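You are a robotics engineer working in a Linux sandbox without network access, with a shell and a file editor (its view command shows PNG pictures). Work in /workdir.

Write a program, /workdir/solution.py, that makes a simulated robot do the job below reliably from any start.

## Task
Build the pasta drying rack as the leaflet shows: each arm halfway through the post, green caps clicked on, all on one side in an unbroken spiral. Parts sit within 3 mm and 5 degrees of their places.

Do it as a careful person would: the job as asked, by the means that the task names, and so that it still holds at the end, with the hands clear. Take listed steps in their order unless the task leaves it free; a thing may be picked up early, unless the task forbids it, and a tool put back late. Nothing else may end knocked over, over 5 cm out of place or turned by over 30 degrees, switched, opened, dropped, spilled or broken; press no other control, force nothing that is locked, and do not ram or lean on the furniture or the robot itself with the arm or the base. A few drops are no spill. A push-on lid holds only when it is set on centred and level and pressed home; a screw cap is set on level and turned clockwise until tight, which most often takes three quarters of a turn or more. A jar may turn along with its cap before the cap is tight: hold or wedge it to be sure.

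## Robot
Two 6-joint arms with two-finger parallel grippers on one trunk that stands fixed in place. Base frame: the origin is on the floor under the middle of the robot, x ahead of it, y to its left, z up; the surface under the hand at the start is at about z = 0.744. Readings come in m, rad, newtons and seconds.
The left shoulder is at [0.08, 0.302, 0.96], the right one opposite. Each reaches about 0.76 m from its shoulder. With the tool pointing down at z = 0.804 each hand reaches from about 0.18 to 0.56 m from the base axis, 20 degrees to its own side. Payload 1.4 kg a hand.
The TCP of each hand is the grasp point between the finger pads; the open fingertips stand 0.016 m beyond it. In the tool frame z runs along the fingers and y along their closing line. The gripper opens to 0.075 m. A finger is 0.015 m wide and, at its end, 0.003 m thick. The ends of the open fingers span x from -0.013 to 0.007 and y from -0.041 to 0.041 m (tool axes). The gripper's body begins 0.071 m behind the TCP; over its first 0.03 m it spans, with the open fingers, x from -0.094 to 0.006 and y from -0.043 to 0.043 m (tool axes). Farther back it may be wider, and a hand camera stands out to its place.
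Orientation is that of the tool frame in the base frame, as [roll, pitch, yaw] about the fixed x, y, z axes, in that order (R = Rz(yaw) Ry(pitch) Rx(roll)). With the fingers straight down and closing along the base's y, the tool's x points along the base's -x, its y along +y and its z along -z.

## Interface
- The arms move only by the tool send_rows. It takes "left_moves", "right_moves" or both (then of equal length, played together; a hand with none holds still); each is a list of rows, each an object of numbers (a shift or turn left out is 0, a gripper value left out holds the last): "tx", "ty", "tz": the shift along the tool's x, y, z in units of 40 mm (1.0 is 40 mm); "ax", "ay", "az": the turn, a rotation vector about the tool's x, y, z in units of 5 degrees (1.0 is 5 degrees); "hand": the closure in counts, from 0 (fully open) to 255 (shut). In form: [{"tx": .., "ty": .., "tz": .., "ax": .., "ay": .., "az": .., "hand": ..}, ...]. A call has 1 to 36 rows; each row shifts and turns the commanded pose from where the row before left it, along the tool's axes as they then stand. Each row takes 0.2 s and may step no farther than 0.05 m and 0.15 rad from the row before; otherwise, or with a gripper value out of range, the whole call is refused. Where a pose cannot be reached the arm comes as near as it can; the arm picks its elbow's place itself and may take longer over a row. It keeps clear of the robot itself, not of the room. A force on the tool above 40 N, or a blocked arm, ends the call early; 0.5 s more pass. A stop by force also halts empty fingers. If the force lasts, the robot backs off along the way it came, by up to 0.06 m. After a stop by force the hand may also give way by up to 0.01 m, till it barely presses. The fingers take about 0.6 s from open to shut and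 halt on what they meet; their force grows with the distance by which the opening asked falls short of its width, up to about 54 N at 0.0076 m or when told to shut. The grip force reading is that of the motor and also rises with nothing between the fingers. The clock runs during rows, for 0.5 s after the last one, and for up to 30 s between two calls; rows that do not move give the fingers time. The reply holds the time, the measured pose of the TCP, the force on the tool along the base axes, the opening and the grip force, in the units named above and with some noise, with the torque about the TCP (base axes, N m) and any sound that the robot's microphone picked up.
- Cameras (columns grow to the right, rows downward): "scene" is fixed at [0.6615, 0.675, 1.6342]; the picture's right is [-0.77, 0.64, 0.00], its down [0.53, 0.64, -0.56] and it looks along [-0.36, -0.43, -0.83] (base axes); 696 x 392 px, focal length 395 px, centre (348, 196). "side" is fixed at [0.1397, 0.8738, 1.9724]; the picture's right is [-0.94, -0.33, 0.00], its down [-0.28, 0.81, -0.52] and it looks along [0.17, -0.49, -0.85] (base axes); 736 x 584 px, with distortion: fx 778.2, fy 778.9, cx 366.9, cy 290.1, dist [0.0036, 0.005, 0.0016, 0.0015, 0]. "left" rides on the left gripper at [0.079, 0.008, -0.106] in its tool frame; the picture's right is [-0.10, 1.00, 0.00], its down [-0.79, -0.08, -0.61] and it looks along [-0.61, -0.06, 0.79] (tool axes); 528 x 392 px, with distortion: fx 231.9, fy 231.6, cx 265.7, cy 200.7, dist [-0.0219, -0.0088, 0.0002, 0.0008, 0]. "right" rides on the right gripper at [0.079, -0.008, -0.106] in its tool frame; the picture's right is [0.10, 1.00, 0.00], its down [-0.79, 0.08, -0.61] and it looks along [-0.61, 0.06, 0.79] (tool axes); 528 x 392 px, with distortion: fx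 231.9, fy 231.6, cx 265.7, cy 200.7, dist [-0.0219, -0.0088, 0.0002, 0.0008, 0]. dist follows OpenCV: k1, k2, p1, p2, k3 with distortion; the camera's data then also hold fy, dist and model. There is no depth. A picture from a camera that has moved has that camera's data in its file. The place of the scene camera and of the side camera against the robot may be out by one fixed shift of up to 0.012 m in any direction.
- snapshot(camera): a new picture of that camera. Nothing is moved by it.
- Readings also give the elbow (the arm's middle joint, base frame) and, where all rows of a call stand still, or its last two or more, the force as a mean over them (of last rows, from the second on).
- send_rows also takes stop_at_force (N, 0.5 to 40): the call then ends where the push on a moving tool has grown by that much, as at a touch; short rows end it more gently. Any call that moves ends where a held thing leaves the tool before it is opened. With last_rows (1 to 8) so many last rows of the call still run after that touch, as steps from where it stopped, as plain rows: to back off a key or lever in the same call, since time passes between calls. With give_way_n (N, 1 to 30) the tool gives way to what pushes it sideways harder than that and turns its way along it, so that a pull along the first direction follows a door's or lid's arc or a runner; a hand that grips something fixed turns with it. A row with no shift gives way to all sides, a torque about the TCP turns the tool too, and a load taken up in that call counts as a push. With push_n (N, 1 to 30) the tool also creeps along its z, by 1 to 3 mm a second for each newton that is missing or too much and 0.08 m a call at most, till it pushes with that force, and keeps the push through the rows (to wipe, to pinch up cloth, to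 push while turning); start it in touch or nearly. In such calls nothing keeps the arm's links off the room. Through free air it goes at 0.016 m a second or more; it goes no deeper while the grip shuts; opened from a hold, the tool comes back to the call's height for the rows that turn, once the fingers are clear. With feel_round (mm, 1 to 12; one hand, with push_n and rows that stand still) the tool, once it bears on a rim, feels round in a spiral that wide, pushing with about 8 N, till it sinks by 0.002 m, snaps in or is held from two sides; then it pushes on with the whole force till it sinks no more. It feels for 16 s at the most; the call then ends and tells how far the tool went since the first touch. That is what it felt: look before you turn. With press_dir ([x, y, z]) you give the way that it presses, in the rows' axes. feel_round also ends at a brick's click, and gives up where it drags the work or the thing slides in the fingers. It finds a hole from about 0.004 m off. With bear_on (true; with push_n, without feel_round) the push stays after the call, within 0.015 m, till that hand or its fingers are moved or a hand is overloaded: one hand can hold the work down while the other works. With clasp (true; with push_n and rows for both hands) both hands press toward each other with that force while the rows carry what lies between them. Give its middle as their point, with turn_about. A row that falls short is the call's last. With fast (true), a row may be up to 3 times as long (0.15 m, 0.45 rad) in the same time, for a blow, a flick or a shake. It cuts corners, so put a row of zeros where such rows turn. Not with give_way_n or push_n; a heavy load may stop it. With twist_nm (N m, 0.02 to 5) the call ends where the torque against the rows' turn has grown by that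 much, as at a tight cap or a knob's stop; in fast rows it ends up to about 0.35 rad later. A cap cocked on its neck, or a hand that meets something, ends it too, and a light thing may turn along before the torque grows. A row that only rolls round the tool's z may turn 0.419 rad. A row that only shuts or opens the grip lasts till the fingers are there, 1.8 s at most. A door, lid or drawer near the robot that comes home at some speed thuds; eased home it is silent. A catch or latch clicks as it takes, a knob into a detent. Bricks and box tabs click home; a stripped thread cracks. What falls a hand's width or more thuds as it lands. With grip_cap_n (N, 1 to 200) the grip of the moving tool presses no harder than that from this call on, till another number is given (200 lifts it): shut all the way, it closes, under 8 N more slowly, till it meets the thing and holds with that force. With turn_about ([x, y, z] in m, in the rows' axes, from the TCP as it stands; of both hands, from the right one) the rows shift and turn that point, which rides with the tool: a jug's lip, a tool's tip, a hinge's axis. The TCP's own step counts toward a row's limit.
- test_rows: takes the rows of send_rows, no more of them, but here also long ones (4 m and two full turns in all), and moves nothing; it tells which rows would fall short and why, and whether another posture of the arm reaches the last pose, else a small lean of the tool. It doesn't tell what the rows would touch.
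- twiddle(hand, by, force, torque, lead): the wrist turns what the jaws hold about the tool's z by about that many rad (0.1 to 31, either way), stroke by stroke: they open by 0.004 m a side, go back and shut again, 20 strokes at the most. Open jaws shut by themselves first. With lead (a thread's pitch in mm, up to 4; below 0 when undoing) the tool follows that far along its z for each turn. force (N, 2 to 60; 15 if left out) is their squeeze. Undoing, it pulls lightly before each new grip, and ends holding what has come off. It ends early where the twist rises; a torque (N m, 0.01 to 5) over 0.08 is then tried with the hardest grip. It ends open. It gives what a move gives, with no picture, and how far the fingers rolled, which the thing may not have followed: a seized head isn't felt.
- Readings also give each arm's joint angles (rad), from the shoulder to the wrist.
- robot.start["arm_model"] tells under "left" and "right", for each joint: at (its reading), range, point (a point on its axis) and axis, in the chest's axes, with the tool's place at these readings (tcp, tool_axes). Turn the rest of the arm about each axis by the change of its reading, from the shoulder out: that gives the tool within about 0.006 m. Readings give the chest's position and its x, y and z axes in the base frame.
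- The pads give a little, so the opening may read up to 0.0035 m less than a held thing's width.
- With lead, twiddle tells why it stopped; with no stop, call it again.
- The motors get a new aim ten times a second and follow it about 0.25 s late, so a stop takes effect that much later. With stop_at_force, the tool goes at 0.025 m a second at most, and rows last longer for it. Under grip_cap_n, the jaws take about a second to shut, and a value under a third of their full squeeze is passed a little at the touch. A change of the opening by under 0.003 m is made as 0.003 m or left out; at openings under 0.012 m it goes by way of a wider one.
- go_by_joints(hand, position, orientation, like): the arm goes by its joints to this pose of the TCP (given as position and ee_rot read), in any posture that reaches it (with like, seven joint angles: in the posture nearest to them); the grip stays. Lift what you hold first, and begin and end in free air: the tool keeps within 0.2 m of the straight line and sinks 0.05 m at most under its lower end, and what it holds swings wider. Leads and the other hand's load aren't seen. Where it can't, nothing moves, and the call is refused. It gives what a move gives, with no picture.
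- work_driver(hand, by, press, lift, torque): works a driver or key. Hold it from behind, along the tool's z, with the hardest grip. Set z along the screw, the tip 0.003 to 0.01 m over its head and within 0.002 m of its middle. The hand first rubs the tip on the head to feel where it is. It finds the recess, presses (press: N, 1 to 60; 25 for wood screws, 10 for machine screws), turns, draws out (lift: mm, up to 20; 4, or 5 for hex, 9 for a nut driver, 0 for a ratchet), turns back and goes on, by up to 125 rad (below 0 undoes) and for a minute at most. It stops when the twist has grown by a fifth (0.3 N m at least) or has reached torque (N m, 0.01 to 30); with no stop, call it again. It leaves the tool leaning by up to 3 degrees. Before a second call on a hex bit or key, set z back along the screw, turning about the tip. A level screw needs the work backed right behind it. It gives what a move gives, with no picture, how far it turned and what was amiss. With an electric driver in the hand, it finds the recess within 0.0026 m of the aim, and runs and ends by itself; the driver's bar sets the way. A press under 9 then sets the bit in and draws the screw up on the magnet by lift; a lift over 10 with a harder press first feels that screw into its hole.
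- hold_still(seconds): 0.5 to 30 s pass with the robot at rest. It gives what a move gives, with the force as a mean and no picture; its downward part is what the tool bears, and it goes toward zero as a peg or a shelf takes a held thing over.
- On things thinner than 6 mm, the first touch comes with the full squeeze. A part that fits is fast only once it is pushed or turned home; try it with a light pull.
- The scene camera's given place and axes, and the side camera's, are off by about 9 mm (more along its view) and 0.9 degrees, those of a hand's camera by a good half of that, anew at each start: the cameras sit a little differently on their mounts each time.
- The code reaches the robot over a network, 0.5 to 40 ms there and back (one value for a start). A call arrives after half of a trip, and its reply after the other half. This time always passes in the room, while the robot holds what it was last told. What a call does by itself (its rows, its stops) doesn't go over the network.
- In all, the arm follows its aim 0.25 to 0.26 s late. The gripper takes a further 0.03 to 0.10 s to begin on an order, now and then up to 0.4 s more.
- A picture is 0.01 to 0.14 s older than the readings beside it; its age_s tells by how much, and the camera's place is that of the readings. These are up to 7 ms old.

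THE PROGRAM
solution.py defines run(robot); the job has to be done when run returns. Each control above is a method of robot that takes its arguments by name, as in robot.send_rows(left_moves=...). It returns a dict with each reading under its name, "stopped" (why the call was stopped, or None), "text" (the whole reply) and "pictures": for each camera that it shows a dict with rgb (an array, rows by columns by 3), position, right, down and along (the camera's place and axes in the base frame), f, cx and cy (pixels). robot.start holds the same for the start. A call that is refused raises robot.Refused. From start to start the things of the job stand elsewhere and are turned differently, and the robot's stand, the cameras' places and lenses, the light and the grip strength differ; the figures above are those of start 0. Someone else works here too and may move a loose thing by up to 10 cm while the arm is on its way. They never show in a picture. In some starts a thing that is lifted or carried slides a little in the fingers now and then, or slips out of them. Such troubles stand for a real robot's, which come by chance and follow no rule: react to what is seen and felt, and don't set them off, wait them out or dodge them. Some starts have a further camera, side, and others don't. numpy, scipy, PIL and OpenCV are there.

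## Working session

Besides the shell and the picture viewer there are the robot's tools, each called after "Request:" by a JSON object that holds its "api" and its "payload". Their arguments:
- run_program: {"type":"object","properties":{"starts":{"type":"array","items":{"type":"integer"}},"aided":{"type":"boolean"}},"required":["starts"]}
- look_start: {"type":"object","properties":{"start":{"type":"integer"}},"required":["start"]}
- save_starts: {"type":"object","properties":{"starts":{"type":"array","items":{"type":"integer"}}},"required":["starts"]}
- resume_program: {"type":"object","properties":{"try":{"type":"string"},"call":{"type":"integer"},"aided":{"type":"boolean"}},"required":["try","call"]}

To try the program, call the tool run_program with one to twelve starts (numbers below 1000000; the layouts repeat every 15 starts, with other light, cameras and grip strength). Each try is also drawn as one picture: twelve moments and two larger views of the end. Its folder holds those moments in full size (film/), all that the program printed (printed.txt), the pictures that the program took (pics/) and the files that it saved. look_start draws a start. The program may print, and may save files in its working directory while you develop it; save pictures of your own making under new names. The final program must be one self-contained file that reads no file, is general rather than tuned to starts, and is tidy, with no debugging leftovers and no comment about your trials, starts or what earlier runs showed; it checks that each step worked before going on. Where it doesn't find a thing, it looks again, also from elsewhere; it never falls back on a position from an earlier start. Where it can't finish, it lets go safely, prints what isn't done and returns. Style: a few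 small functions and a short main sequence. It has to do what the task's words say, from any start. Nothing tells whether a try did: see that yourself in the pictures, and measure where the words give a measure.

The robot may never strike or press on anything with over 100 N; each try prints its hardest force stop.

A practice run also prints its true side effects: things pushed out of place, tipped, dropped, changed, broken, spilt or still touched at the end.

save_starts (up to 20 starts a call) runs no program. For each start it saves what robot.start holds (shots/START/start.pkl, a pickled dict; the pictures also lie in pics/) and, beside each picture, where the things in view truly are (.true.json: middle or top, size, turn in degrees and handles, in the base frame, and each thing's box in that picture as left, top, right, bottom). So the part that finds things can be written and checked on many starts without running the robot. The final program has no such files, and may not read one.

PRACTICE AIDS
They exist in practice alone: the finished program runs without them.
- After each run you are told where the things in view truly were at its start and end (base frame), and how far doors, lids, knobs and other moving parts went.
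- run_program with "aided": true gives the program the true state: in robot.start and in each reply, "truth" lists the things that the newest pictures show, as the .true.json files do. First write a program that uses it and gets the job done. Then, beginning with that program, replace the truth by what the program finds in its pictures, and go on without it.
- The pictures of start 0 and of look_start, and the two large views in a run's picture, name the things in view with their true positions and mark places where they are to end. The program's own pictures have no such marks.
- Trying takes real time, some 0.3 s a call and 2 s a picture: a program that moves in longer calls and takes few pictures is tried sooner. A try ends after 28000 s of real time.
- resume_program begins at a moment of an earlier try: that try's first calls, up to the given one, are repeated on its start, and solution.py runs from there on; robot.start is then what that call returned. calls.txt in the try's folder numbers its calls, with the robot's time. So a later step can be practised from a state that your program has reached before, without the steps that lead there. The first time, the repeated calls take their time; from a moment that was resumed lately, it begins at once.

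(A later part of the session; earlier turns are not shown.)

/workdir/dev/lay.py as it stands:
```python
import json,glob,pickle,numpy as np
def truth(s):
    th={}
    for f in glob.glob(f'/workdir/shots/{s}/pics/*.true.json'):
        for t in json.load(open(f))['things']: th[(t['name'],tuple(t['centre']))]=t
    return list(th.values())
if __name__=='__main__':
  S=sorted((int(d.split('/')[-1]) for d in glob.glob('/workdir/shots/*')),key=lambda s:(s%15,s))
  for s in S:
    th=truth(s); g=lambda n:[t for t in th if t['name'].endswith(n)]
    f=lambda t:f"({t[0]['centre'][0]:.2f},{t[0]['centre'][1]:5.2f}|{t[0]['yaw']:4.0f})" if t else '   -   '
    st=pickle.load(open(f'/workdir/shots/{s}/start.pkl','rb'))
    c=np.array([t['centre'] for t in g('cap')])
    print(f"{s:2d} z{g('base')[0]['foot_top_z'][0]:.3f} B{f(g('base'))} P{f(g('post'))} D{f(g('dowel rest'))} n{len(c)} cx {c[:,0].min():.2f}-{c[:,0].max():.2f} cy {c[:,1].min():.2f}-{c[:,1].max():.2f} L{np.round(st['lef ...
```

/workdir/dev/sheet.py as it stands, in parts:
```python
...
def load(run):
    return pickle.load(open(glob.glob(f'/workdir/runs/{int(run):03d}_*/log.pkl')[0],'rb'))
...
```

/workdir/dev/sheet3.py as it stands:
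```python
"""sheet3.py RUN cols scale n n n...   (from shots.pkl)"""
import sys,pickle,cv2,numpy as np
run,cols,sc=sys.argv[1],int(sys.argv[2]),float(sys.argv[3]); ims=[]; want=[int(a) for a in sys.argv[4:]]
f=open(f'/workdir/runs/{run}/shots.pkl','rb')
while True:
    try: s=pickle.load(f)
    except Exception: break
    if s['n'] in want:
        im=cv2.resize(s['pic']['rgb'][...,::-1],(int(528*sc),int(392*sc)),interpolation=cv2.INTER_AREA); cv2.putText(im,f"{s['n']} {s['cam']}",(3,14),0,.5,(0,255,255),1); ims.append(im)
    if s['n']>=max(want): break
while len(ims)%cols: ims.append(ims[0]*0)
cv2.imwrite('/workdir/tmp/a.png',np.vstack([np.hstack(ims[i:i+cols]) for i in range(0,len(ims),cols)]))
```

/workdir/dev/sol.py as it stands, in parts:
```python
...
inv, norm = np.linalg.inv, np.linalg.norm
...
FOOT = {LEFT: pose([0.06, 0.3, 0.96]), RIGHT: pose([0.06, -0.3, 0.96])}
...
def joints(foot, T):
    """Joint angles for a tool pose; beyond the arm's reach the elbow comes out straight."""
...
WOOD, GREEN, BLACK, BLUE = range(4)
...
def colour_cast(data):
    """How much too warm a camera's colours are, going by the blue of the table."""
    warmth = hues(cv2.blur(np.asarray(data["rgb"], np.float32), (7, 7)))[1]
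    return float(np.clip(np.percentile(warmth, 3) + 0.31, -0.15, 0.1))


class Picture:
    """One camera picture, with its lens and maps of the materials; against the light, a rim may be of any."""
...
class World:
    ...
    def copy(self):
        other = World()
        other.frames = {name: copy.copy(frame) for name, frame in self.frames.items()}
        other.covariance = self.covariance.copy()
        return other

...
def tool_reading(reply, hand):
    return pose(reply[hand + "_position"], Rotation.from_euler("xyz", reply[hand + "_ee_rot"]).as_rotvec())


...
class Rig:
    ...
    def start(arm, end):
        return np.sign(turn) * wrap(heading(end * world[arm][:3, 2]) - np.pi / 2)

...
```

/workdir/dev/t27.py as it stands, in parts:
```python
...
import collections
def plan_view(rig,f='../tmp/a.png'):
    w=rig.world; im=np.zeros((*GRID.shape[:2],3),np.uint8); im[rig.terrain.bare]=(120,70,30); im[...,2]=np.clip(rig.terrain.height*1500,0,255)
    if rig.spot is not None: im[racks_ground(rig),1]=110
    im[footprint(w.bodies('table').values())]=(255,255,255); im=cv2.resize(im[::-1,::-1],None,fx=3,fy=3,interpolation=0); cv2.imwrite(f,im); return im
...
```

Request:
{"api": "run_program", "payload": {"starts": [142505,144006], "aided": true}}

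```text
start 142505: the program ran to its end; ended at 104 s after 84 calls; force stops 0; side effects: none; picture: runs/056_start142505/film.png
truly, at the start (base frame, m): drying rack base middle [0.515, 0.052, 0.75], turned 15.0 degrees; drying rack post middle [0.4, 0.277, 0.765], turned -93.0 degrees; drying rack arm middle [0.502, -0.189, 0.752], turned -96.0 degrees; drying rack arm middle [0.498, -0.234, 0.752], turned -96.0 degrees; drying rack arm middle [0.493, -0.278, 0.752], turned -96.0 degrees; drying rack arm middle [0.489, -0.323, 0.752], turned -96.0 degrees; drying rack arm middle [0.485, -0.367, 0.752], turned -96.0 degrees; drying rack arm middle [0.48, -0.412, 0.752], turned -96.0 degrees; arm end cap middle [0.532, 0.399, 0.743], turned 80.0 degrees; arm end cap middle [0.676, 0.334, 0.743], turned -147.0 degrees; arm end cap middle [0.636, 0.433, 0.743], turned -166.0 degrees; arm end cap middle [0.718, 0.259, 0.743], turned 112.0 degrees; arm end cap middle [0.466, 0.481, 0.743], turned -112.0 degrees; arm end cap middle [0.405, 0.393, 0.743], turned 169.0 degrees; post rest middle [0.409, 0.276, 0.749], turned -93.0 degrees; dowel rest middle [0.495, -0.301, 0.742], turned -96.0 degrees
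truly, at the end (base frame, m): drying rack base middle [0.515, 0.052, 0.75], turned 15.0 degrees; drying rack post middle [0.4, 0.277, 0.765], turned -93.0 degrees; drying rack arm middle [0.502, -0.189, 0.752], turned -96.0 degrees; drying rack arm middle [0.498, -0.234, 0.752], turned -96.0 degrees; drying rack arm middle [0.493, -0.278, 0.752], turned -96.0 degrees; drying rack arm middle [0.489, -0.323, 0.752], turned -96.0 degrees; drying rack arm middle [0.485, -0.367, 0.752], turned -96.0 degrees; drying rack arm middle [0.48, -0.412, 0.752], turned -96.0 degrees; arm end cap middle [0.532, 0.399, 0.743], turned 80.0 degrees; arm end cap middle [0.517, 0.341, 0.743], turned -149.0 degrees; arm end cap middle [0.636, 0.433, 0.743], turned -166.0 degrees; arm end cap middle [0.476, 0.379, 0.743], turned 156.0 degrees; arm end cap middle [0.466, 0.481, 0.743], turned -112.0 degrees; arm end cap middle [0.405, 0.393, 0.743], turned 169.0 degrees; post rest middle [0.409, 0.276, 0.749], turned -93.0 degrees; dowel rest middle [0.495, -0.301, 0.742], turned -96.0 degrees
END

start 144006: the program ran to its end; ended at 95 s after 76 calls; force stops 0; side effects: none; picture: runs/056_start144006/film.png
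truly, at the start (base frame, m): drying rack base middle [0.569, 0.041, 0.768], turned -172.0 degrees; drying rack post middle [0.527, 0.201, 0.783], turned -84.0 degrees; drying rack arm middle [0.537, -0.21, 0.77], turned -71.0 degrees; drying rack arm middle [0.552, -0.253, 0.77], turned -71.0 degrees; drying rack arm middle [0.566, -0.295, 0.77], turned -71.0 degrees; drying rack arm middle [0.581, -0.338, 0.77], turned -71.0 degrees; drying rack arm middle [0.596, -0.38, 0.77], turned -71.0 degrees; drying rack arm middle [0.611, -0.422, 0.77], turned -71.0 degrees; arm end cap middle [0.703, 0.083, 0.761], turned -176.0 degrees; arm end cap middle [0.402, 0.394, 0.761], turned 150.0 degrees; arm end cap middle [0.702, 0.266, 0.761], turned -11.0 degrees; arm end cap middle [0.559, 0.271, 0.761], turned 57.0 degrees; arm end cap middle [0.411, -0.055, 0.761], turned -134.0 degrees; arm end cap middle [0.499, 0.39, 0.761], turned -15.0 degrees; post rest middle [0.537, 0.202, 0.766], turned -84.0 degrees; white burr ring middle [0.521, -0.689, 0.759], turned -86.0 degrees
truly, at the end (base frame, m): drying rack base middle [0.569, 0.041, 0.768], turned -172.0 degrees; drying rack post middle [0.527, 0.201, 0.783], turned -84.0 degrees; drying rack arm middle [0.537, -0.21, 0.77], turned -71.0 degrees; drying rack arm middle [0.552, -0.253, 0.77], turned -71.0 degrees; drying rack arm middle [0.566, -0.295, 0.77], turned -71.0 degrees; drying rack arm middle [0.581, -0.338, 0.77], turned -71.0 degrees; drying rack arm middle [0.596, -0.38, 0.77], turned -71.0 degrees; drying rack arm middle [0.611, -0.422, 0.77], turned -71.0 degrees; arm end cap middle [0.703, 0.083, 0.761], turned -176.0 degrees; arm end cap middle [0.402, 0.394, 0.761], turned 150.0 degrees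; arm end cap middle [0.511, 0.313, 0.761], turned 16.0 degrees; arm end cap middle [0.559, 0.271, 0.761], turned 57.0 degrees; arm end cap middle [0.543, 0.352, 0.761], turned -73.0 degrees; arm end cap middle [0.499, 0.39, 0.761], turned -15.0 degrees; post rest middle [0.537, 0.202, 0.766], turned -84.0 degrees; dowel rest middle [0.578, -0.315, 0.76], turned -71.0 degrees
END
```

```bash
cd /workdir/dev && python3 t37.py '056_*'; python3 -c "
import cv2; a=cv2.imread('/workdir/tmp/a.png')[:,:660]; cv2.imwrite('/workdir/tmp/a.png',cv2.resize(a,None,fx=2,fy=2,interpolation=0))"
```

```text
(no output)
```

View /workdir/tmp/a.png

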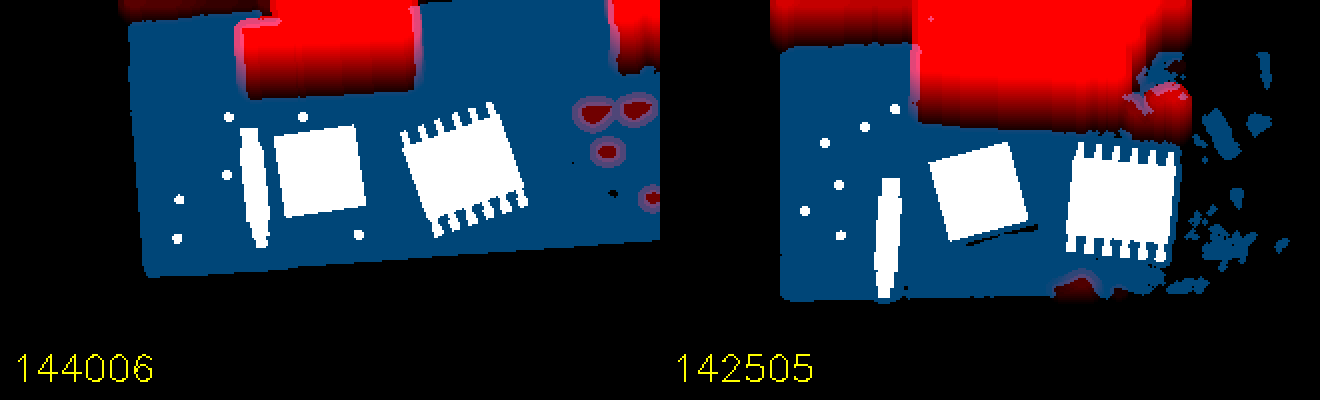

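```bash
cd /workdir && sed -n 1,110p src/c_vision.py; grep -n "casts" src/*.py; sed -n 100,118p src/b_shapes.py; python3 dev/sheet3.py 056_start142505 4 0.75 $(seq 1 40)
```

```text
# ---------------------------------------------------------------- pictures

GAMMA = 1.5
OPPONENT = np.array([[0.3, 0.6, 0.1], [0.7, 0, -0.7], [-0.7, 1.4, -0.7]]).T
DIRECTIONS = 12


def sample(image, pixels):
    return cv2.remap(image, pixels.astype(np.float32), None, cv2.INTER_LINEAR, borderMode=cv2.BORDER_REPLICATE)


def hues(rgb):
    """Brightness, red against blue, and green against both."""
    r, g, b = np.moveaxis(rgb, 2, 0)
    level = (r + g + b) / 3 + 10
    return level, (r - b) / level, (g - (r + b) / 2) / level


def colour_cast(data):
    """How much too warm a camera's colours are, going by the blue of the table."""
    warmth = hues(cv2.blur(np.asarray(data["rgb"], np.float32), (7, 7)))[1]
    return float(np.clip(np.percentile(warmth, 3) + 0.31, -0.15, 0.1))


class Picture:
    """One camera picture, with its lens and maps of the materials; against the light, a rim may be of any."""

    def __init__(self, camera, data, cast=0.0):
        self.camera = camera + " camera"
        axes = Rotation.from_matrix(np.array([data["right"], data["down"], data["along"]]).T)
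        self.given_pose = pose(data["position"], axes.as_rotvec())
        self.focal = np.array([data["f"], data.get("fy", data["f"])])
        self.centre = np.array([data["cx"], data["cy"]]) - 0.5
        self.distortion = data.get("dist", np.zeros(5))
        self.rgb = np.asarray(data["rgb"], np.float32)
        self.size = np.array(self.rgb.shape[1::-1])
        self.light = cv2.GaussianBlur((self.rgb / 255) ** GAMMA, (0, 0), 0.7)
        level, warmth, green = hues(cv2.GaussianBlur(self.rgb, (0, 0), 0.8))
        self.material = np.dstack([(warmth - cast - 0.06) / 0.18, (green - np.maximum(warmth / 2 - 0.03, 0.045)) / 0.1,
                                   (140 - level) / 50, np.minimum(cast - warmth - 0.09, 0.16 - green) / 0.1]).clip(0, 1)
        backlit = (cv2.dilate(level, np.ones((9, 9))) > 245) & (level < 160)
        self.rim_material = np.maximum(self.material, 0.5 * np.float32(backlit[..., None]))

    def project(self, points):
        """Pixels of points given in the camera's axes; those outside its cone land far away."""
        k1, k2, p1, p2, k3 = self.distortion
        x, y = points[:, :2].T / np.maximum(points[:, 2], 1e-4)
        r2 = x * x + y * y
        gain = 1 + r2 * (k1 + r2 * (k2 + r2 * k3))
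        lens = np.c_[x * gain + 2 * p1 * x * y + p2 * (r2 + 2 * x * x),
                     y * gain + p1 * (r2 + 2 * y * y) + 2 * p2 * x * y]
        return np.where((r2 < 2.9)[:, None], lens * self.focal + self.centre, -1e3)

    def holds(self, pixels, border=4):
        return ((pixels > border) & (pixels < self.size - 1 - border)).all(1)

    def edge_distance(self):
        """Quarter pixels to the nearest edge, and to the nearest change of material, by material and direction."""
        colours = cv2.GaussianBlur(self.rgb, (0, 0), 0.9) @ OPPONENT
        dx, dy = (cv2.Sobel(colours, -1, i, 1 - i).astype(np.int16) for i in (1, 0))
        rows, columns = np.nonzero(cv2.Canny(dx, dy, 20, 36, L2gradient=True)[3:-3, 3:-3]) + np.array(3)
        slopes = np.dstack([dx[rows, columns], dy[rows, columns]]).astype(float)
        normals = unit(slopes[np.arange(len(rows)), norm(slopes, axis=2).argmax(1)])
        normals, rows, columns = np.vstack([normals, -normals]), np.tile(rows, 2), np.tile(columns, 2)
        right, down = np.rint(2.2 * normals.T).astype(int)
        inner, outer = (self.rim_material[rows + side * down, columns + side * right] for side in (-1, 1))
        maps = np.ones((2, BLUE, DIRECTIONS, *self.size[::-1]), np.uint8)
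        for direction in range(DIRECTIONS):
            facing = np.abs(wrap(heading(normals.T) - direction * 2 * np.pi / DIRECTIONS)) < 27 * DEG
            for change, material in np.ndindex(2, BLUE):
                chosen = facing & (inner[:, material] - change * outer[:, material] > 0.4)
                plane = maps[change, material, direction]
                plane[rows[chosen], columns[chosen]] = 0
                plane[:] = np.minimum(cv2.distanceTransform(plane, cv2.DIST_L2, 3), 63) * 4
        return maps

    def edge_profiles(self, outline, steps):
        """The picture's slope at these steps across each outline point, and how like the thing's border it is."""
        along = outline.normals[:, None, ::-1] * [1.2, -1.2]

        def across(image, shift):
            at = outline.pixels[:, None] + outline.normals[:, None] * (steps + shift)[:, None]
            return sum(sample(image, at + side * along) for side in (-1, 0, 1)) / 3

        outer, inner = across(self.light, 0.75), across(self.light, -0.75)
        slope = norm((outer - inner) @ OPPONENT, axis=2)
        contrast = 255 * norm((outer ** (1 / GAMMA) - inner ** (1 / GAMMA)) @ OPPONENT, axis=2)
        peak = slope >= cv2.dilate(slope, np.ones((1, 5)))
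        peak[:, [0, -1]] = False
        inside, outside = (across(self.rim_material, shift)[np.arange(len(slope)), :, outline.materials]
                           for shift in (-2, 2))
        return slope, peak * inside * (1 - 0.3 * outside) * np.clip((contrast - 3.5) / (contrast + 6), 0, 1)


# ---------------------------------------------------------------- where everything is

def spread(shift, turn):
    """Six standard deviations from a shift in mm and a turn in degrees (one or three of each)."""
    return np.r_[np.ones(3) * shift * MM, np.ones(3) * turn * DEG]


def twists(T):
    """The 6 x 6 matrix that carries (shift, turn) from the axes of T to those of its parent."""
    R, M = T[:3, :3], np.zeros((6, 6))
    x, y, z = T[:3, 3]
    M[:3, :3] = M[3:, 3:] = R
    M[:3, 3:] = np.array([[0, -z, y], [z, 0, -x], [-y, x, 0]]) @ R
    return M

src/g_rig.py:46:        self.casts, self.limbs, self.threaded, self.taken_from = {}, {}, {}, {}
src/g_rig.py:50:            self.casts[camera], given = colour_cast(data), Picture(camera, data).given_pose
src/g_rig.py:177:        picture = Picture(camera, self.robot.snapshot(camera=camera)["pictures"][camera], self.casts[camera])
src/h_survey.py:115:    for camera in sorted(rig.casts, key=lambda camera: (camera in HANDS, camera)):
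src/h_survey.py:168:    for picture in itertools.chain(map(rig.picture, rig.casts), closer):
src/h_survey.py:183:    for picture in itertools.chain(map(rig.picture, rig.casts), closer):


def cradle(half_length, half_width, height):
    """A plate with a ledge at each end, on which rods lie ready."""
    across, ledge = (-half_width, half_width), np.array([half_length - 16, half_length])
    plate = box((-half_length, half_length), across, (0, 3), 6)
    return Shape([plate, box(-ledge, across, (3, height), 6), box(ledge, across, (3, height), 6)])


WOOD, GREEN, BLACK, BLUE = range(4)
BASE = Shape([box((-BASE_HALF, BASE_HALF), (-BASE_HALF, BASE_HALF), (-BASE_THICK, 0))], WOOD, socket_rim())
POST = Shape([rod(POST_RADIUS, 0, POST_TOP, (0, 2)),
              box((-TENON_HALF, TENON_HALF), (-TENON_HALF, TENON_HALF), (-TENON_LENGTH, 1))],
             WOOD, hole_rims(), weight=1.8)
ARM = Shape([rod(ARM_RADIUS, -ARM_TIP, ARM_TIP, (0, 1)),
             rod(CAP_RADIUS, -ARM_END, 2 * CAP_HALF - ARM_END, (2, 1))], WOOD, weight=0.22)
CAP = Shape([rod(CAP_RADIUS, -CAP_HALF, CAP_HALF, (1, 2))], GREEN)
POST_REST, ARM_REST = cradle(90, 27, 33), cradle(95, 126, 20)
TRUNK = Shape([box((-150, 160), (-430, 430), (700, 855), 20), box((-150, 115), (-380, 380), (855, 890), 20),
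```

View /workdir/tmp/a.png

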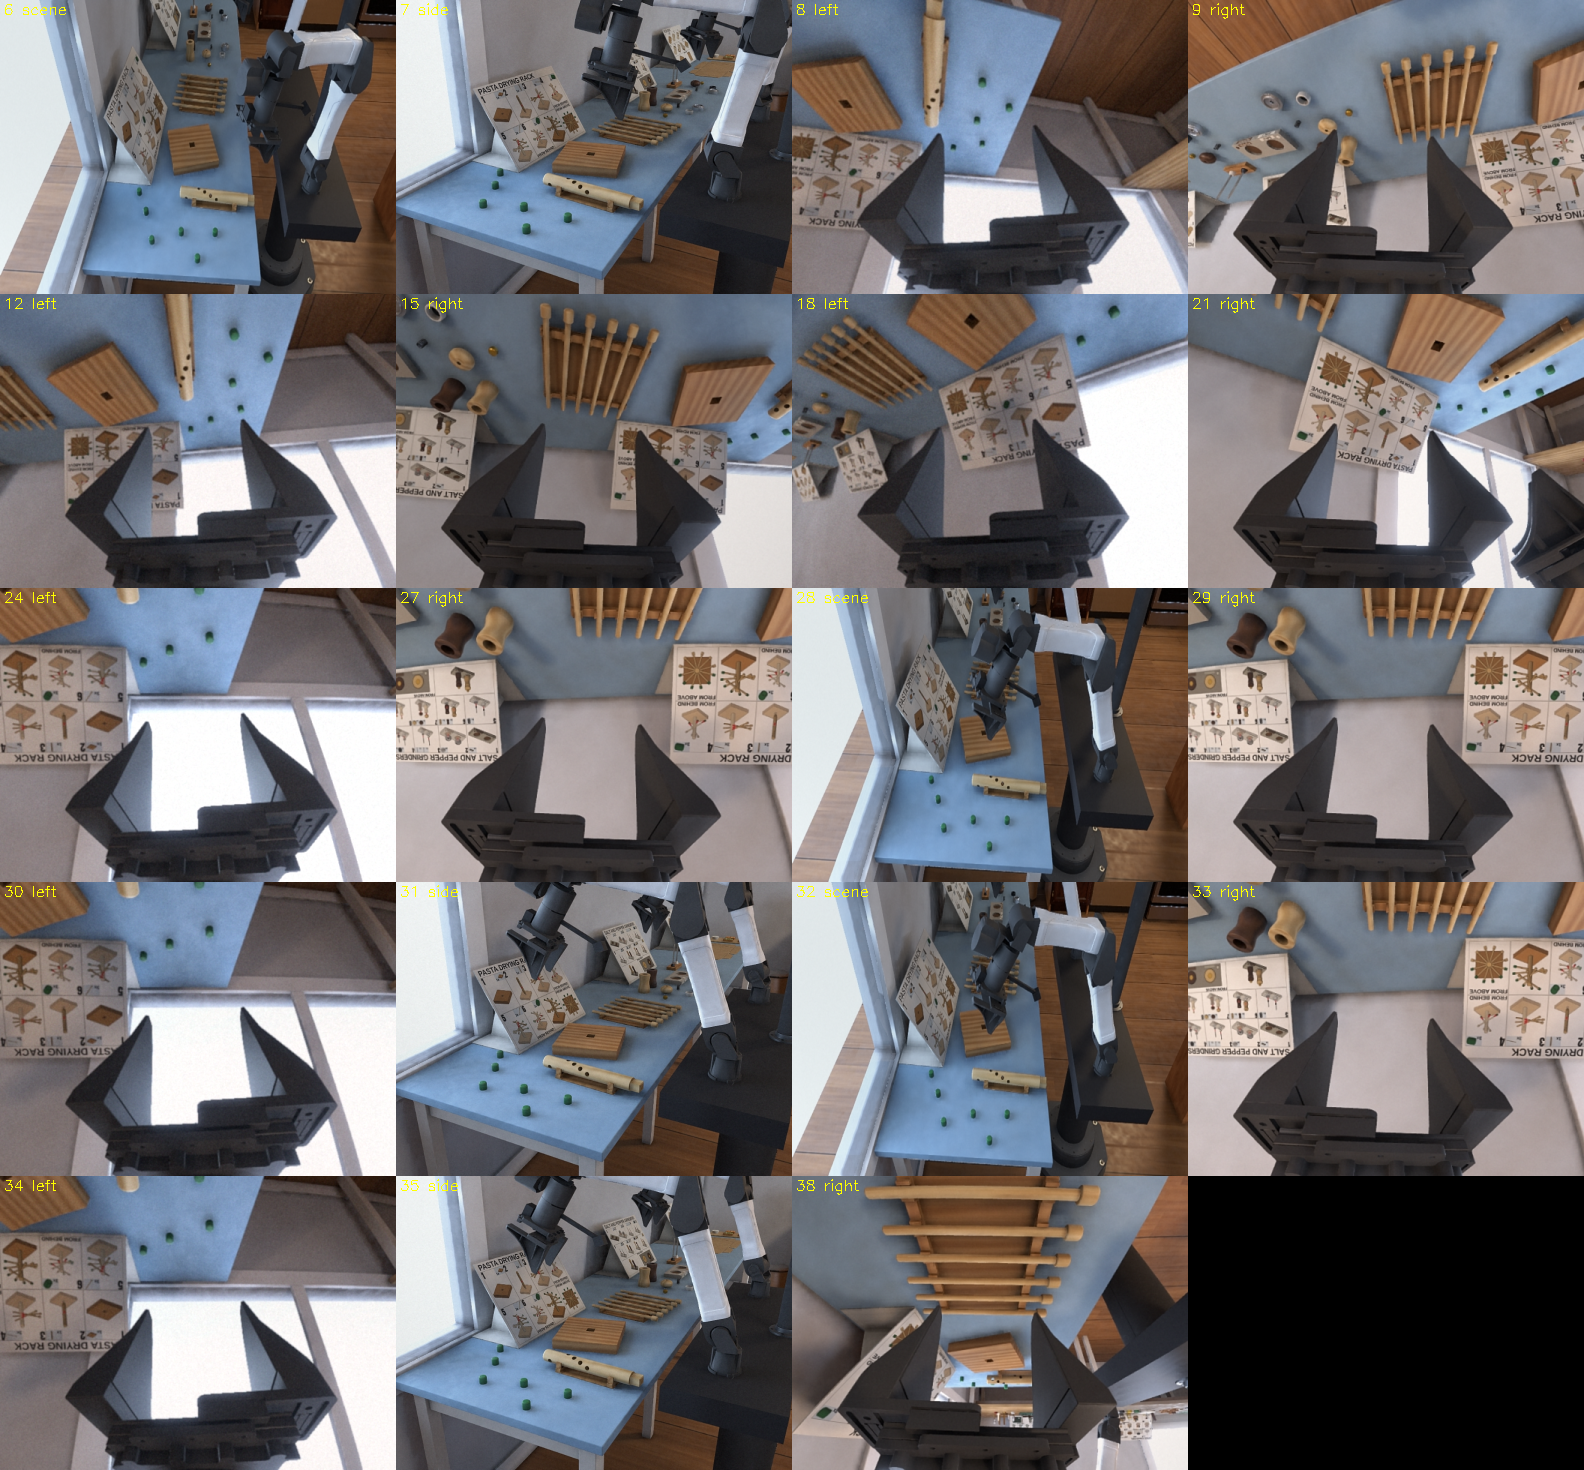

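```bash
cd /workdir/dev && cat t41.sh t41.py; ls ../runs/*/shots.pkl | wc -l; grep -n "BLUE" ../src/*.py | cut -c1-170; sed -n 40,62p ../src/g_rig.py; df -h /workdir | tail -1
```

```text
export OPENBLAS_NUM_THREADS=1; cd /workdir/dev; (timeout 570 python3 t41.py "${1:-02[24]_*}" > ../tmp/o1 2>&1 & timeout 570 python3 t41.py "${2:-023_*}" > ../tmp/o2 2>&1; wait); cat ../tmp/o1 ../tmp/o2 | sed 's/\[[0-9, ]*\] roll//; s/\[[- 0.]*\]//g; s/p *a *$//' | tr -s ' ' | tr '\n' ';'
"""replay the first survey of real runs offline: t41.py RUNGLOB"""
from t26 import *
sol.TRACE=lambda *a:0
for d in sorted(glob.glob('../runs/'+sys.argv[1])):
    run=d.split('/')[-1]; st=pickle.load(open(d+'/start.pkl','rb')); f=open(d+'/shots.pkl','rb'); ck=pickle.load(open(glob.glob(d+'/ck_*step1.pkl')[0],'rb'))
    rig=Rig(Fake(st)); L=[]; sol.LOG=lambda *a:L.append(a); t=time.time()
    while True:
        e=pickle.load(f)
        if e['n']>ck['n']: break
        rig.robot.snapshot=lambda camera:dict(pictures={camera:e['pic']}); study(rig,rig.picture(e['cam']),AS_LAID_OUT)
    w=rig.world; r=offset(ck['world'][0]['post'][2],w.frames['post'].local)[3:]/DEG
    print(run[9:],w['arm 0'][0,2].round(1),[round(float(a[3])*100) for a in L if a[1]=='arm rest' and 'find' in a[0] and a[3]>.6],'roll',r.round(),missing(w,AS_LAID_OUT),round(1e3*max(min(norm(w.frames[c].local[:3,3]-ck['world'][0][k][2][:3,3]) for c in CAPS) for k in CAPS)),round(time.time()-t),*[n[0]+' '+' '.join(f'{(a[2]-a[3])*100:.0f}' for a in L if 'flip' in a[0] and a[1]==n) for n in('post','arm rest')],flush=True)
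    if len(sys.argv)>2: print([a[1:] for a in L if 'holes' in a[0] or a[1]=='post'])
18
../src/b_shapes.py:109:WOOD, GREEN, BLACK, BLUE = range(4)
../src/c_vision.py:68:        maps = np.ones((2, BLUE, DIRECTIONS, *self.size[::-1]), np.uint8)
../src/c_vision.py:71:            for change, material in np.ndindex(2, BLUE):
../src/e_find.py:62:    materials = materials * grown(hull(~grown(materials[..., BLUE] < 0.7, 0.011)), 0.03)[..., None]
../src/e_find.py:68:        bare = mean_under(materials[..., BLUE] + np.float32(0.4) * ~seen, grown(inner, 0.036) & ~grown(inner, 0.016))
../src/e_find.py:103:    materials[..., BLUE] += materials[..., WOOD] * grown(footprint(world.bodies("table").values()), 0.02)
../src/e_find.py:220:        blue = from_above(world, picture, picture.material, 0)[0][..., BLUE] > 0.5

class Rig:
    """The robot, together with what it knows of itself and of the things on the table."""

    def __init__(self, robot):
        self.robot, self.reply, self.world, self.terrain = robot, robot.start, World(), Terrain()
        self.casts, self.limbs, self.threaded, self.taken_from = {}, {}, {}, {}
        self.spot, self.setbacks, self.doubtful, self.fallen = None, 0, set(), set()
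        self.clicked, self.at_rest = False, True
        for camera, data in robot.start["pictures"].items():
            self.casts[camera], given = colour_cast(data), Picture(camera, data).given_pose
            if camera in HANDS:
                self.limbs[camera] = Limb(self.world, camera, tool_reading(robot.start, camera), given)
            else:
                self.world.put(camera + " camera", None, given, spread(10, 0.7))
        self.world.put("trunk", None, pose(), shape=TRUNK)
        self.world.put("table", None, pose(0.742 * Z), spread(8 * Z, 0))
        for name, shape in {"base": BASE, "post": POST, "post rest": POST_REST, "arm rest": ARM_REST,
                            **dict.fromkeys(CAPS, CAP)}.items():
            self.world.put(name, "table", NOWHERE, shape=shape)
        for i, name in enumerate(ARMS):
            place = pose(np.array([0, 45 * (2.5 - i), 20]) * MM) @ LYING
            self.world.put(name, "arm rest", place, PLAY_ON_REST, ARM)
/dev/vda        252G   11G   71G  13% /
```

```bash
cd /workdir/dev && cat t110.py; echo ------; cat t111.py; for d in ../runs/*; do [ -f $d/pics/000_left.png ] && echo $d; done | cut -c9-11 | uniq -c | tr '\n' ' '; ls ../runs/055_start135000/pics | sort -n | head -40 | tr '\n' ' '; cat ../runs/055_start135000/pics/000_left.json; grep -n "def sight" -A25 ../src/d_armmodel.py; grep -n "def __init__" -A22 ../src/d_armmodel.py
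```

```text
from mock import *
import sys
S=sorted(int(s) for s in os.listdir('/workdir/shots'))[int(sys.argv[1])::2]
for s in S:
    try: st=pickle.load(open(f'/workdir/shots/{s}/start.pkl','rb'))
    except Exception as e: print(s,'noload'); continue
    rig=Rig(Fake(st)); w=rig.world; P={c:Picture(c,st['pictures'][c],rig.casts[c]) for c in st['pictures']}
    for c in sorted(P,key=lambda c:(c in HANDS,c)): study(rig,P[c],{k:v for k,v in AS_LAID_OUT.items() if k not in CAPS})
    for name,rod in(('arm rest','arm 2'),('post','post')):
        if missing(w,[name]): print(s,name[:3],'MISSING',flush=True); continue
        wrong=w[rod][0,2]<0
        spot=pose(apply(w.frames[name].local,w.frames[name].shape.centre)*(X+Y)); stances=all_round(inv(spot)@w.frames[name].local,2)[::-1 if wrong else 1]
        print(s,name[:3],'WRONG' if wrong else 'ok',*[f"{c[:2]} "+' '.join(f"{try_guess(w.copy(),P[c],name,spot,T,spread((8,8,0),2*Z)):.2f}" for T in stances) for c in sorted(P)],flush=True)
------
from cal import *
import glob
import harness
d='/workdir/runs/052_start109513/'
st=pickle.load(open(glob.glob(d+'ck_*step4.pkl')[0],'rb')); H=st['terrain']['height']
print('terrain height near grinders', [(round(x,2),[int(H[cells(np.array([x,y]))]*1e3) for y in(-.38,-.42,-.46,-.5)]) for x in(.54,.58,.62,.66)])
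f=open(d+'shots.pkl','rb'); held={}
while 1:
    try: s=pickle.load(f)
    except Exception: break
    fr=s['world'][0]['arm 2']
    if fr[0]=='right': held[s['n']]=fr[2]
    for t in s['truth'] or []:
        if 'salt body' in t['name'] and s['n']>985: print(s['n'],np.round(t['centre'],2),round(t['tilt']),end='; ')
print()
f=open(d+'calls.pkl','rb'); prev=None
while 1:
    try: c=pickle.load(f)
    except Exception: break
    if c['n']>985 and 'right_moves' in c['kw'] and len(c['kw']['right_moves'])>8:
        T=tool_reading(prev,'right'); L=held[max(k for k in held if k<c['n'])]; best=(9,)
        for r in c['kw']['right_moves']:
            v=np.array([r.get(k,0) for k in('tx','ty','tz','ax','ay','az')])*np.repeat([.04,5*DEG],3); T=T@pose(v[:3],v[3:])
            for p in apply(T@L,np.linspace(-.14,.14,15)[:,None]*Z): best=min(best,(round(norm(p-[.6,-.43,.83]),3),p.round(3).tolist()))
        print(c['n'],best)
    prev=c['r']
      1 047       8 052       6 053       1 054      12 055       2 056 000_left.json 000_left.png 000_right.json 000_right.png 000_scene.json 000_scene.png 000_side.json 000_side.png 007_scene.json 007_scene.png 008_side.json 008_side.png 009_left.json 009_left.png 011_right.json 011_right.png 015_left.json 015_left.png 018_right.json 018_right.png 022_left.json 022_left.png 025_right.json 025_right.png 029_left.json 029_left.png 032_right.json 032_right.png 033_scene.json 033_scene.png 034_right.json 034_right.png 035_left.json 035_left.png 036_side.json 036_side.png 037_scene.json 037_scene.png 038_right.json 038_right.png {"position": [0.1095, 0.531, 1.1254], "right": [0.0942, 0.9954, 0.0134], "down": [0.7887, -0.0828, 0.6092], "along": [0.6075, -0.0468, -0.7929], "f": 231.9, "cx": 265.7, "cy": 200.7, "fy": 231.6, "dist": [-0.0219, -0.0088,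 0.0002, 0.0008, 0], "model": "radial", "age_s": 0.089}61:    def sight(self, picture):
62-        """Takes in the pose that comes with a picture; the first good view of the fingers places the camera."""
63-        self.follow(picture.given_pose @ inv(self.mount))
64-        if not self.sighted and self.width > 0.07:
65-            shares = fit(self.world, picture, [f"{self.hand} finger {side}" for side in FINGERS], needed=0.75)
66-            self.sighted = min(shares.values(), default=0) >= 0.75
67-
68-    def offsets(self):
69-        return np.array([cv2.Rodrigues(self.world.frames[name].local[:3, :3])[0][:, 0] @ axis
70-                         for name, axis in zip(self.links, JOINT_AXIS)])
71-
72-    def angles(self, T):
73-        """The motors' angles that truly bring the tool to this pose."""
74-        q = joints(self.world[self.hand + " foot"], T @ inv(self.world.frames[self.hand].local) @ TCP)
75-        return q - self.offsets() - sag(q)
76-
77-    def poses(self, q):
78-        """The true poses of links and tool at these angles of the motors."""
79-        return link_poses(self.world[self.hand + " foot"], q + self.offsets() + sag(q))
80-
81-    def nearest(self, T):
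82-        """Angles within the joints' range that bring the tool to a pose, or nearly."""
83-        q = self.angles(T)
84-        if leeway(q) > 0:
85-            return q
86-        best = least_squares(lambda q: offset(T, self.poses(q)[-1]) / spread(12, 6),
30:    def __init__(self, world, hand, reading, camera_pose):
31-        self.world, self.hand, self.aim, self.aim_known = world, hand, reading, False
32-        self.q, self.slack, self.width = joints(FOOT[hand], reading), 0.0, 0.075
33-        self.wanted, self.lead, self.trim = self.q, np.zeros(6), np.zeros(6)
34-        self.push, self.refuge, self.shut, self.sighted = TOUCHING, None, False, False
35-        self.mount = inv(reading) @ camera_pose
36-        self.links = [f"{hand} link {i}" for i in range(6)]
37-        world.put(hand + " foot", None, FOOT[hand], spread((8, 8, 5), (0.4, 1.4, 0.3)))
38-        for i, parent in enumerate([hand + " foot"] + self.links[:-1]):
39-            world.put(self.links[i], parent, pose(), spread(0, JOINT_AXIS[i] * JOINT_DOUBT[i]), LINKS[i])
40-        world.put(hand, self.links[-1], TCP, shape=PALM)
41-        world.put(hand + " camera", hand, self.mount, spread((4, 4, 8), 0.4), CAMERA)
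42-        for side, shape in FINGERS.items():
43-            world.put(f"{hand} finger {side}", hand, pose(), shape=shape)
44-        self.follow(reading)
45-        world.constrain(hand, None, reading, spread(6, 5), reading)
46-
47-    def follow(self, reading):
48-        """Takes in a new reading of the tool's pose; the farther the arm went, the less its fine error holds."""
49-        q = joints(FOOT[self.hand], reading)
50-        self.slack = np.clip(self.slack - 0.5 * (q[0] - self.q[0]), -BACKLASH, BACKLASH)
51-        for name, at, axis, angle in zip(self.links, JOINT_AT, JOINT_AXIS, q + sag(q) + self.slack * np.eye(6)[0]):
52-            self.world.read(name, pose(at, axis * angle))
```

```bash
cd /workdir/dev && cat > t121.py <<'E'
from mock import *
import glob,json
MOUNT={}
st0=pickle.load(open('/workdir/shots/0/start.pkl','rb'))
for h in HANDS: MOUNT[h]=inv(tool_reading(st0,h))@Picture(h,st0['pictures'][h]).given_pose
def pics(run,n=10):
    F=sorted(glob.glob(f'/workdir/runs/{run}/pics/*.png'),key=lambda f:int(os.path.basename(f).split('_')[0])); st=dict(st0,pictures={}); out=[]
    for f in F[:n+4]:
        k,c=os.path.basename(f)[:-4].split('_'); d=json.load(open(f[:-3]+'json')); d['rgb']=cv2.imread(f)[...,::-1]
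        if k=='000': st['pictures'][c]=d
        else: out.append((c,d))
    for h in HANDS:
        T=Picture(h,st['pictures'][h]).given_pose@inv(MOUNT[h]); st[h+'_position']=T[:3,3]; st[h+'_ee_rot']=Rotation.from_matrix(T[:3,:3]).as_euler('xyz'); st[h+'_joint angles']=joints(FOOT[h],T)
    return st,out[:n-4+len(st['pictures'])]
RUNS={}
for d in sorted(glob.glob('/workdir/runs/*/pics/000_left.png')): r=d.split('/')[3]; RUNS[r[9:]]=r
if __name__=='__main__':
  for s,run in RUNS.items():
    st,P=pics(run); print(s,*[f"{c[:2]} {colour_cast(st['pictures'][c])*100:.0f} {[round(100*colour_cast(d)) for k,d in P if k==c]}" for c in st['pictures']])
E
python3 t121.py
```

```text
105000 sc -4 [-3] le -2 [0, -2, 3, -4] ri 3 [10, 10, 7, 10] si -2 [3]
109513 sc 3 [3] le -0 [0, 0, 3, -1] ri 10 [10, 8, 8, 10] si 4 [5]
114015 sc 0 [-1] le 2 [3, 3, 2, 1] ri -2 [3, -1, -2, 3] si -7 [-8]
27 sc -10 [-10] le -9 [-9, -11, -10, -10] ri -13 [-15, -15, -15, -14] si -13 [-14]
61 sc -4 [-4] le -5 [-7, -8, -6, -7] ri 4 [3, 3, 4, 4] si -4 [-4]
64 sc -9 [-9] le -0 [-3, -4, 0, -1] ri -6 [-6, -8, -7, -5] si -1 [-1]
84517 sc -6 [-6] le 2 [0, 0, 1, 1] ri -3 [-4, -5, -3, -1] si -3 [-2]
96521 sc -15 [-15] le -4 [-6, -7, -6, -8] ri -15 [-13, -15, -15, -9] si -6 [-6]
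1101 sc 8 [8] le 4 [4, 5, 5, 4] ri 10 [10, 10, 10, 10] si 8 [8]
1217 sc -7 [-6] le -5 [-6, -6, -5, -7] ri 0 [0, -3, -4, -1] si -4 [-3]
64513 sc -4 [-4] le 10 [10, 10, 10, 10] ri 3 [4, 2, 2, 6] si -1 [-1]
135000 sc -9 [-6] le -0 [0, -2, 1, -4] ri -3 [7, 4, 0, 10] si -4 [-2]
136501 sc 9 [8] le 0 [0, 1, 1, 1] ri 9 [9, 8, 8, 9] si 9 [9]
138002 sc -10 [-11] le -5 [-7, -7, -6, -7] ri 1 [1, -2, -1, 0] si 2 [2]
139503 sc -7 [-6] le 8 [8, 8, 6, 7] ri 8 [7, 5, 5, 9] si -9 [-8]
141004 sc -3 [-3] le 0 [0, 0, 2, 0] ri 1 [1, 0, -1, 2] si -0 [-1]
142505 sc -15 [-15] le -7 [-9, -9, -10, -11] ri -4 [6, -3, -4, 10] si -14 [-15]
144006 sc 2 [2] le -13 [-14, -15, -15, -15] ri 10 [10, 10, 10, 10] si 1 [1]
145507 sc -4 [-5] le 5 [4, 3, 4, 3] ri -3 [-3, -6, -5, -1] si 10 [10]
147009 sc -15 [-15] le -14 [-15, -15, -14, -15] ri -8 [-9, -12, -13, -5] si -9 [-9]
148511 sc 7 [7] le -0 [-1, -2, 0, -1] ri 6 [8, 6, 7, 10] si 9 [9]
150013 sc -3 [-2] le 7 [7, 6, 6, 5] ri 3 [6, 5, 5, 5] si -0 [0]
151528 sc -3 [-3] le -3 [-3, -3, -1, -4] ri -6 [-6, -7, -7, -5] si -11 [-11]
```

```bash
cd /workdir/dev && cat > t122.py <<'E'
from t121 import *
rows=[]
for s,idx in (('142505',(3,5,9,4)),('105000',(3,5,9,8)),('135000',(3,5,9,0)),('96521',(3,5,9,8))):
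    st,P=pics(RUNS[s]); a=[];b=[]
    for i in idx:
        c,d=P[i]; c0=colour_cast(st['pictures'][c]); c1=np.clip(colour_cast(d),c0,c0+.12)
        m0,m1=(Picture(c,d,k).material[...,BLUE]>.5 for k in(c0,c1)); im=d['rgb'][...,::-1].copy(); im[m1]=im[m1]*.5+[0,127,0]; im[m0]=d['rgb'][...,::-1][m0]*.5+[127,0,0]
        im=cv2.resize(im,(400,297)); cv2.putText(im,f'{s} {c} {c0:.2f} {c1:.2f}',(3,14),0,.5,(0,255,255)); a.append(im)
    rows.append(np.hstack(a))
cv2.imwrite('../tmp/a.png',np.vstack(rows))
E
python3 t122.py
```

```text
(no output)
```

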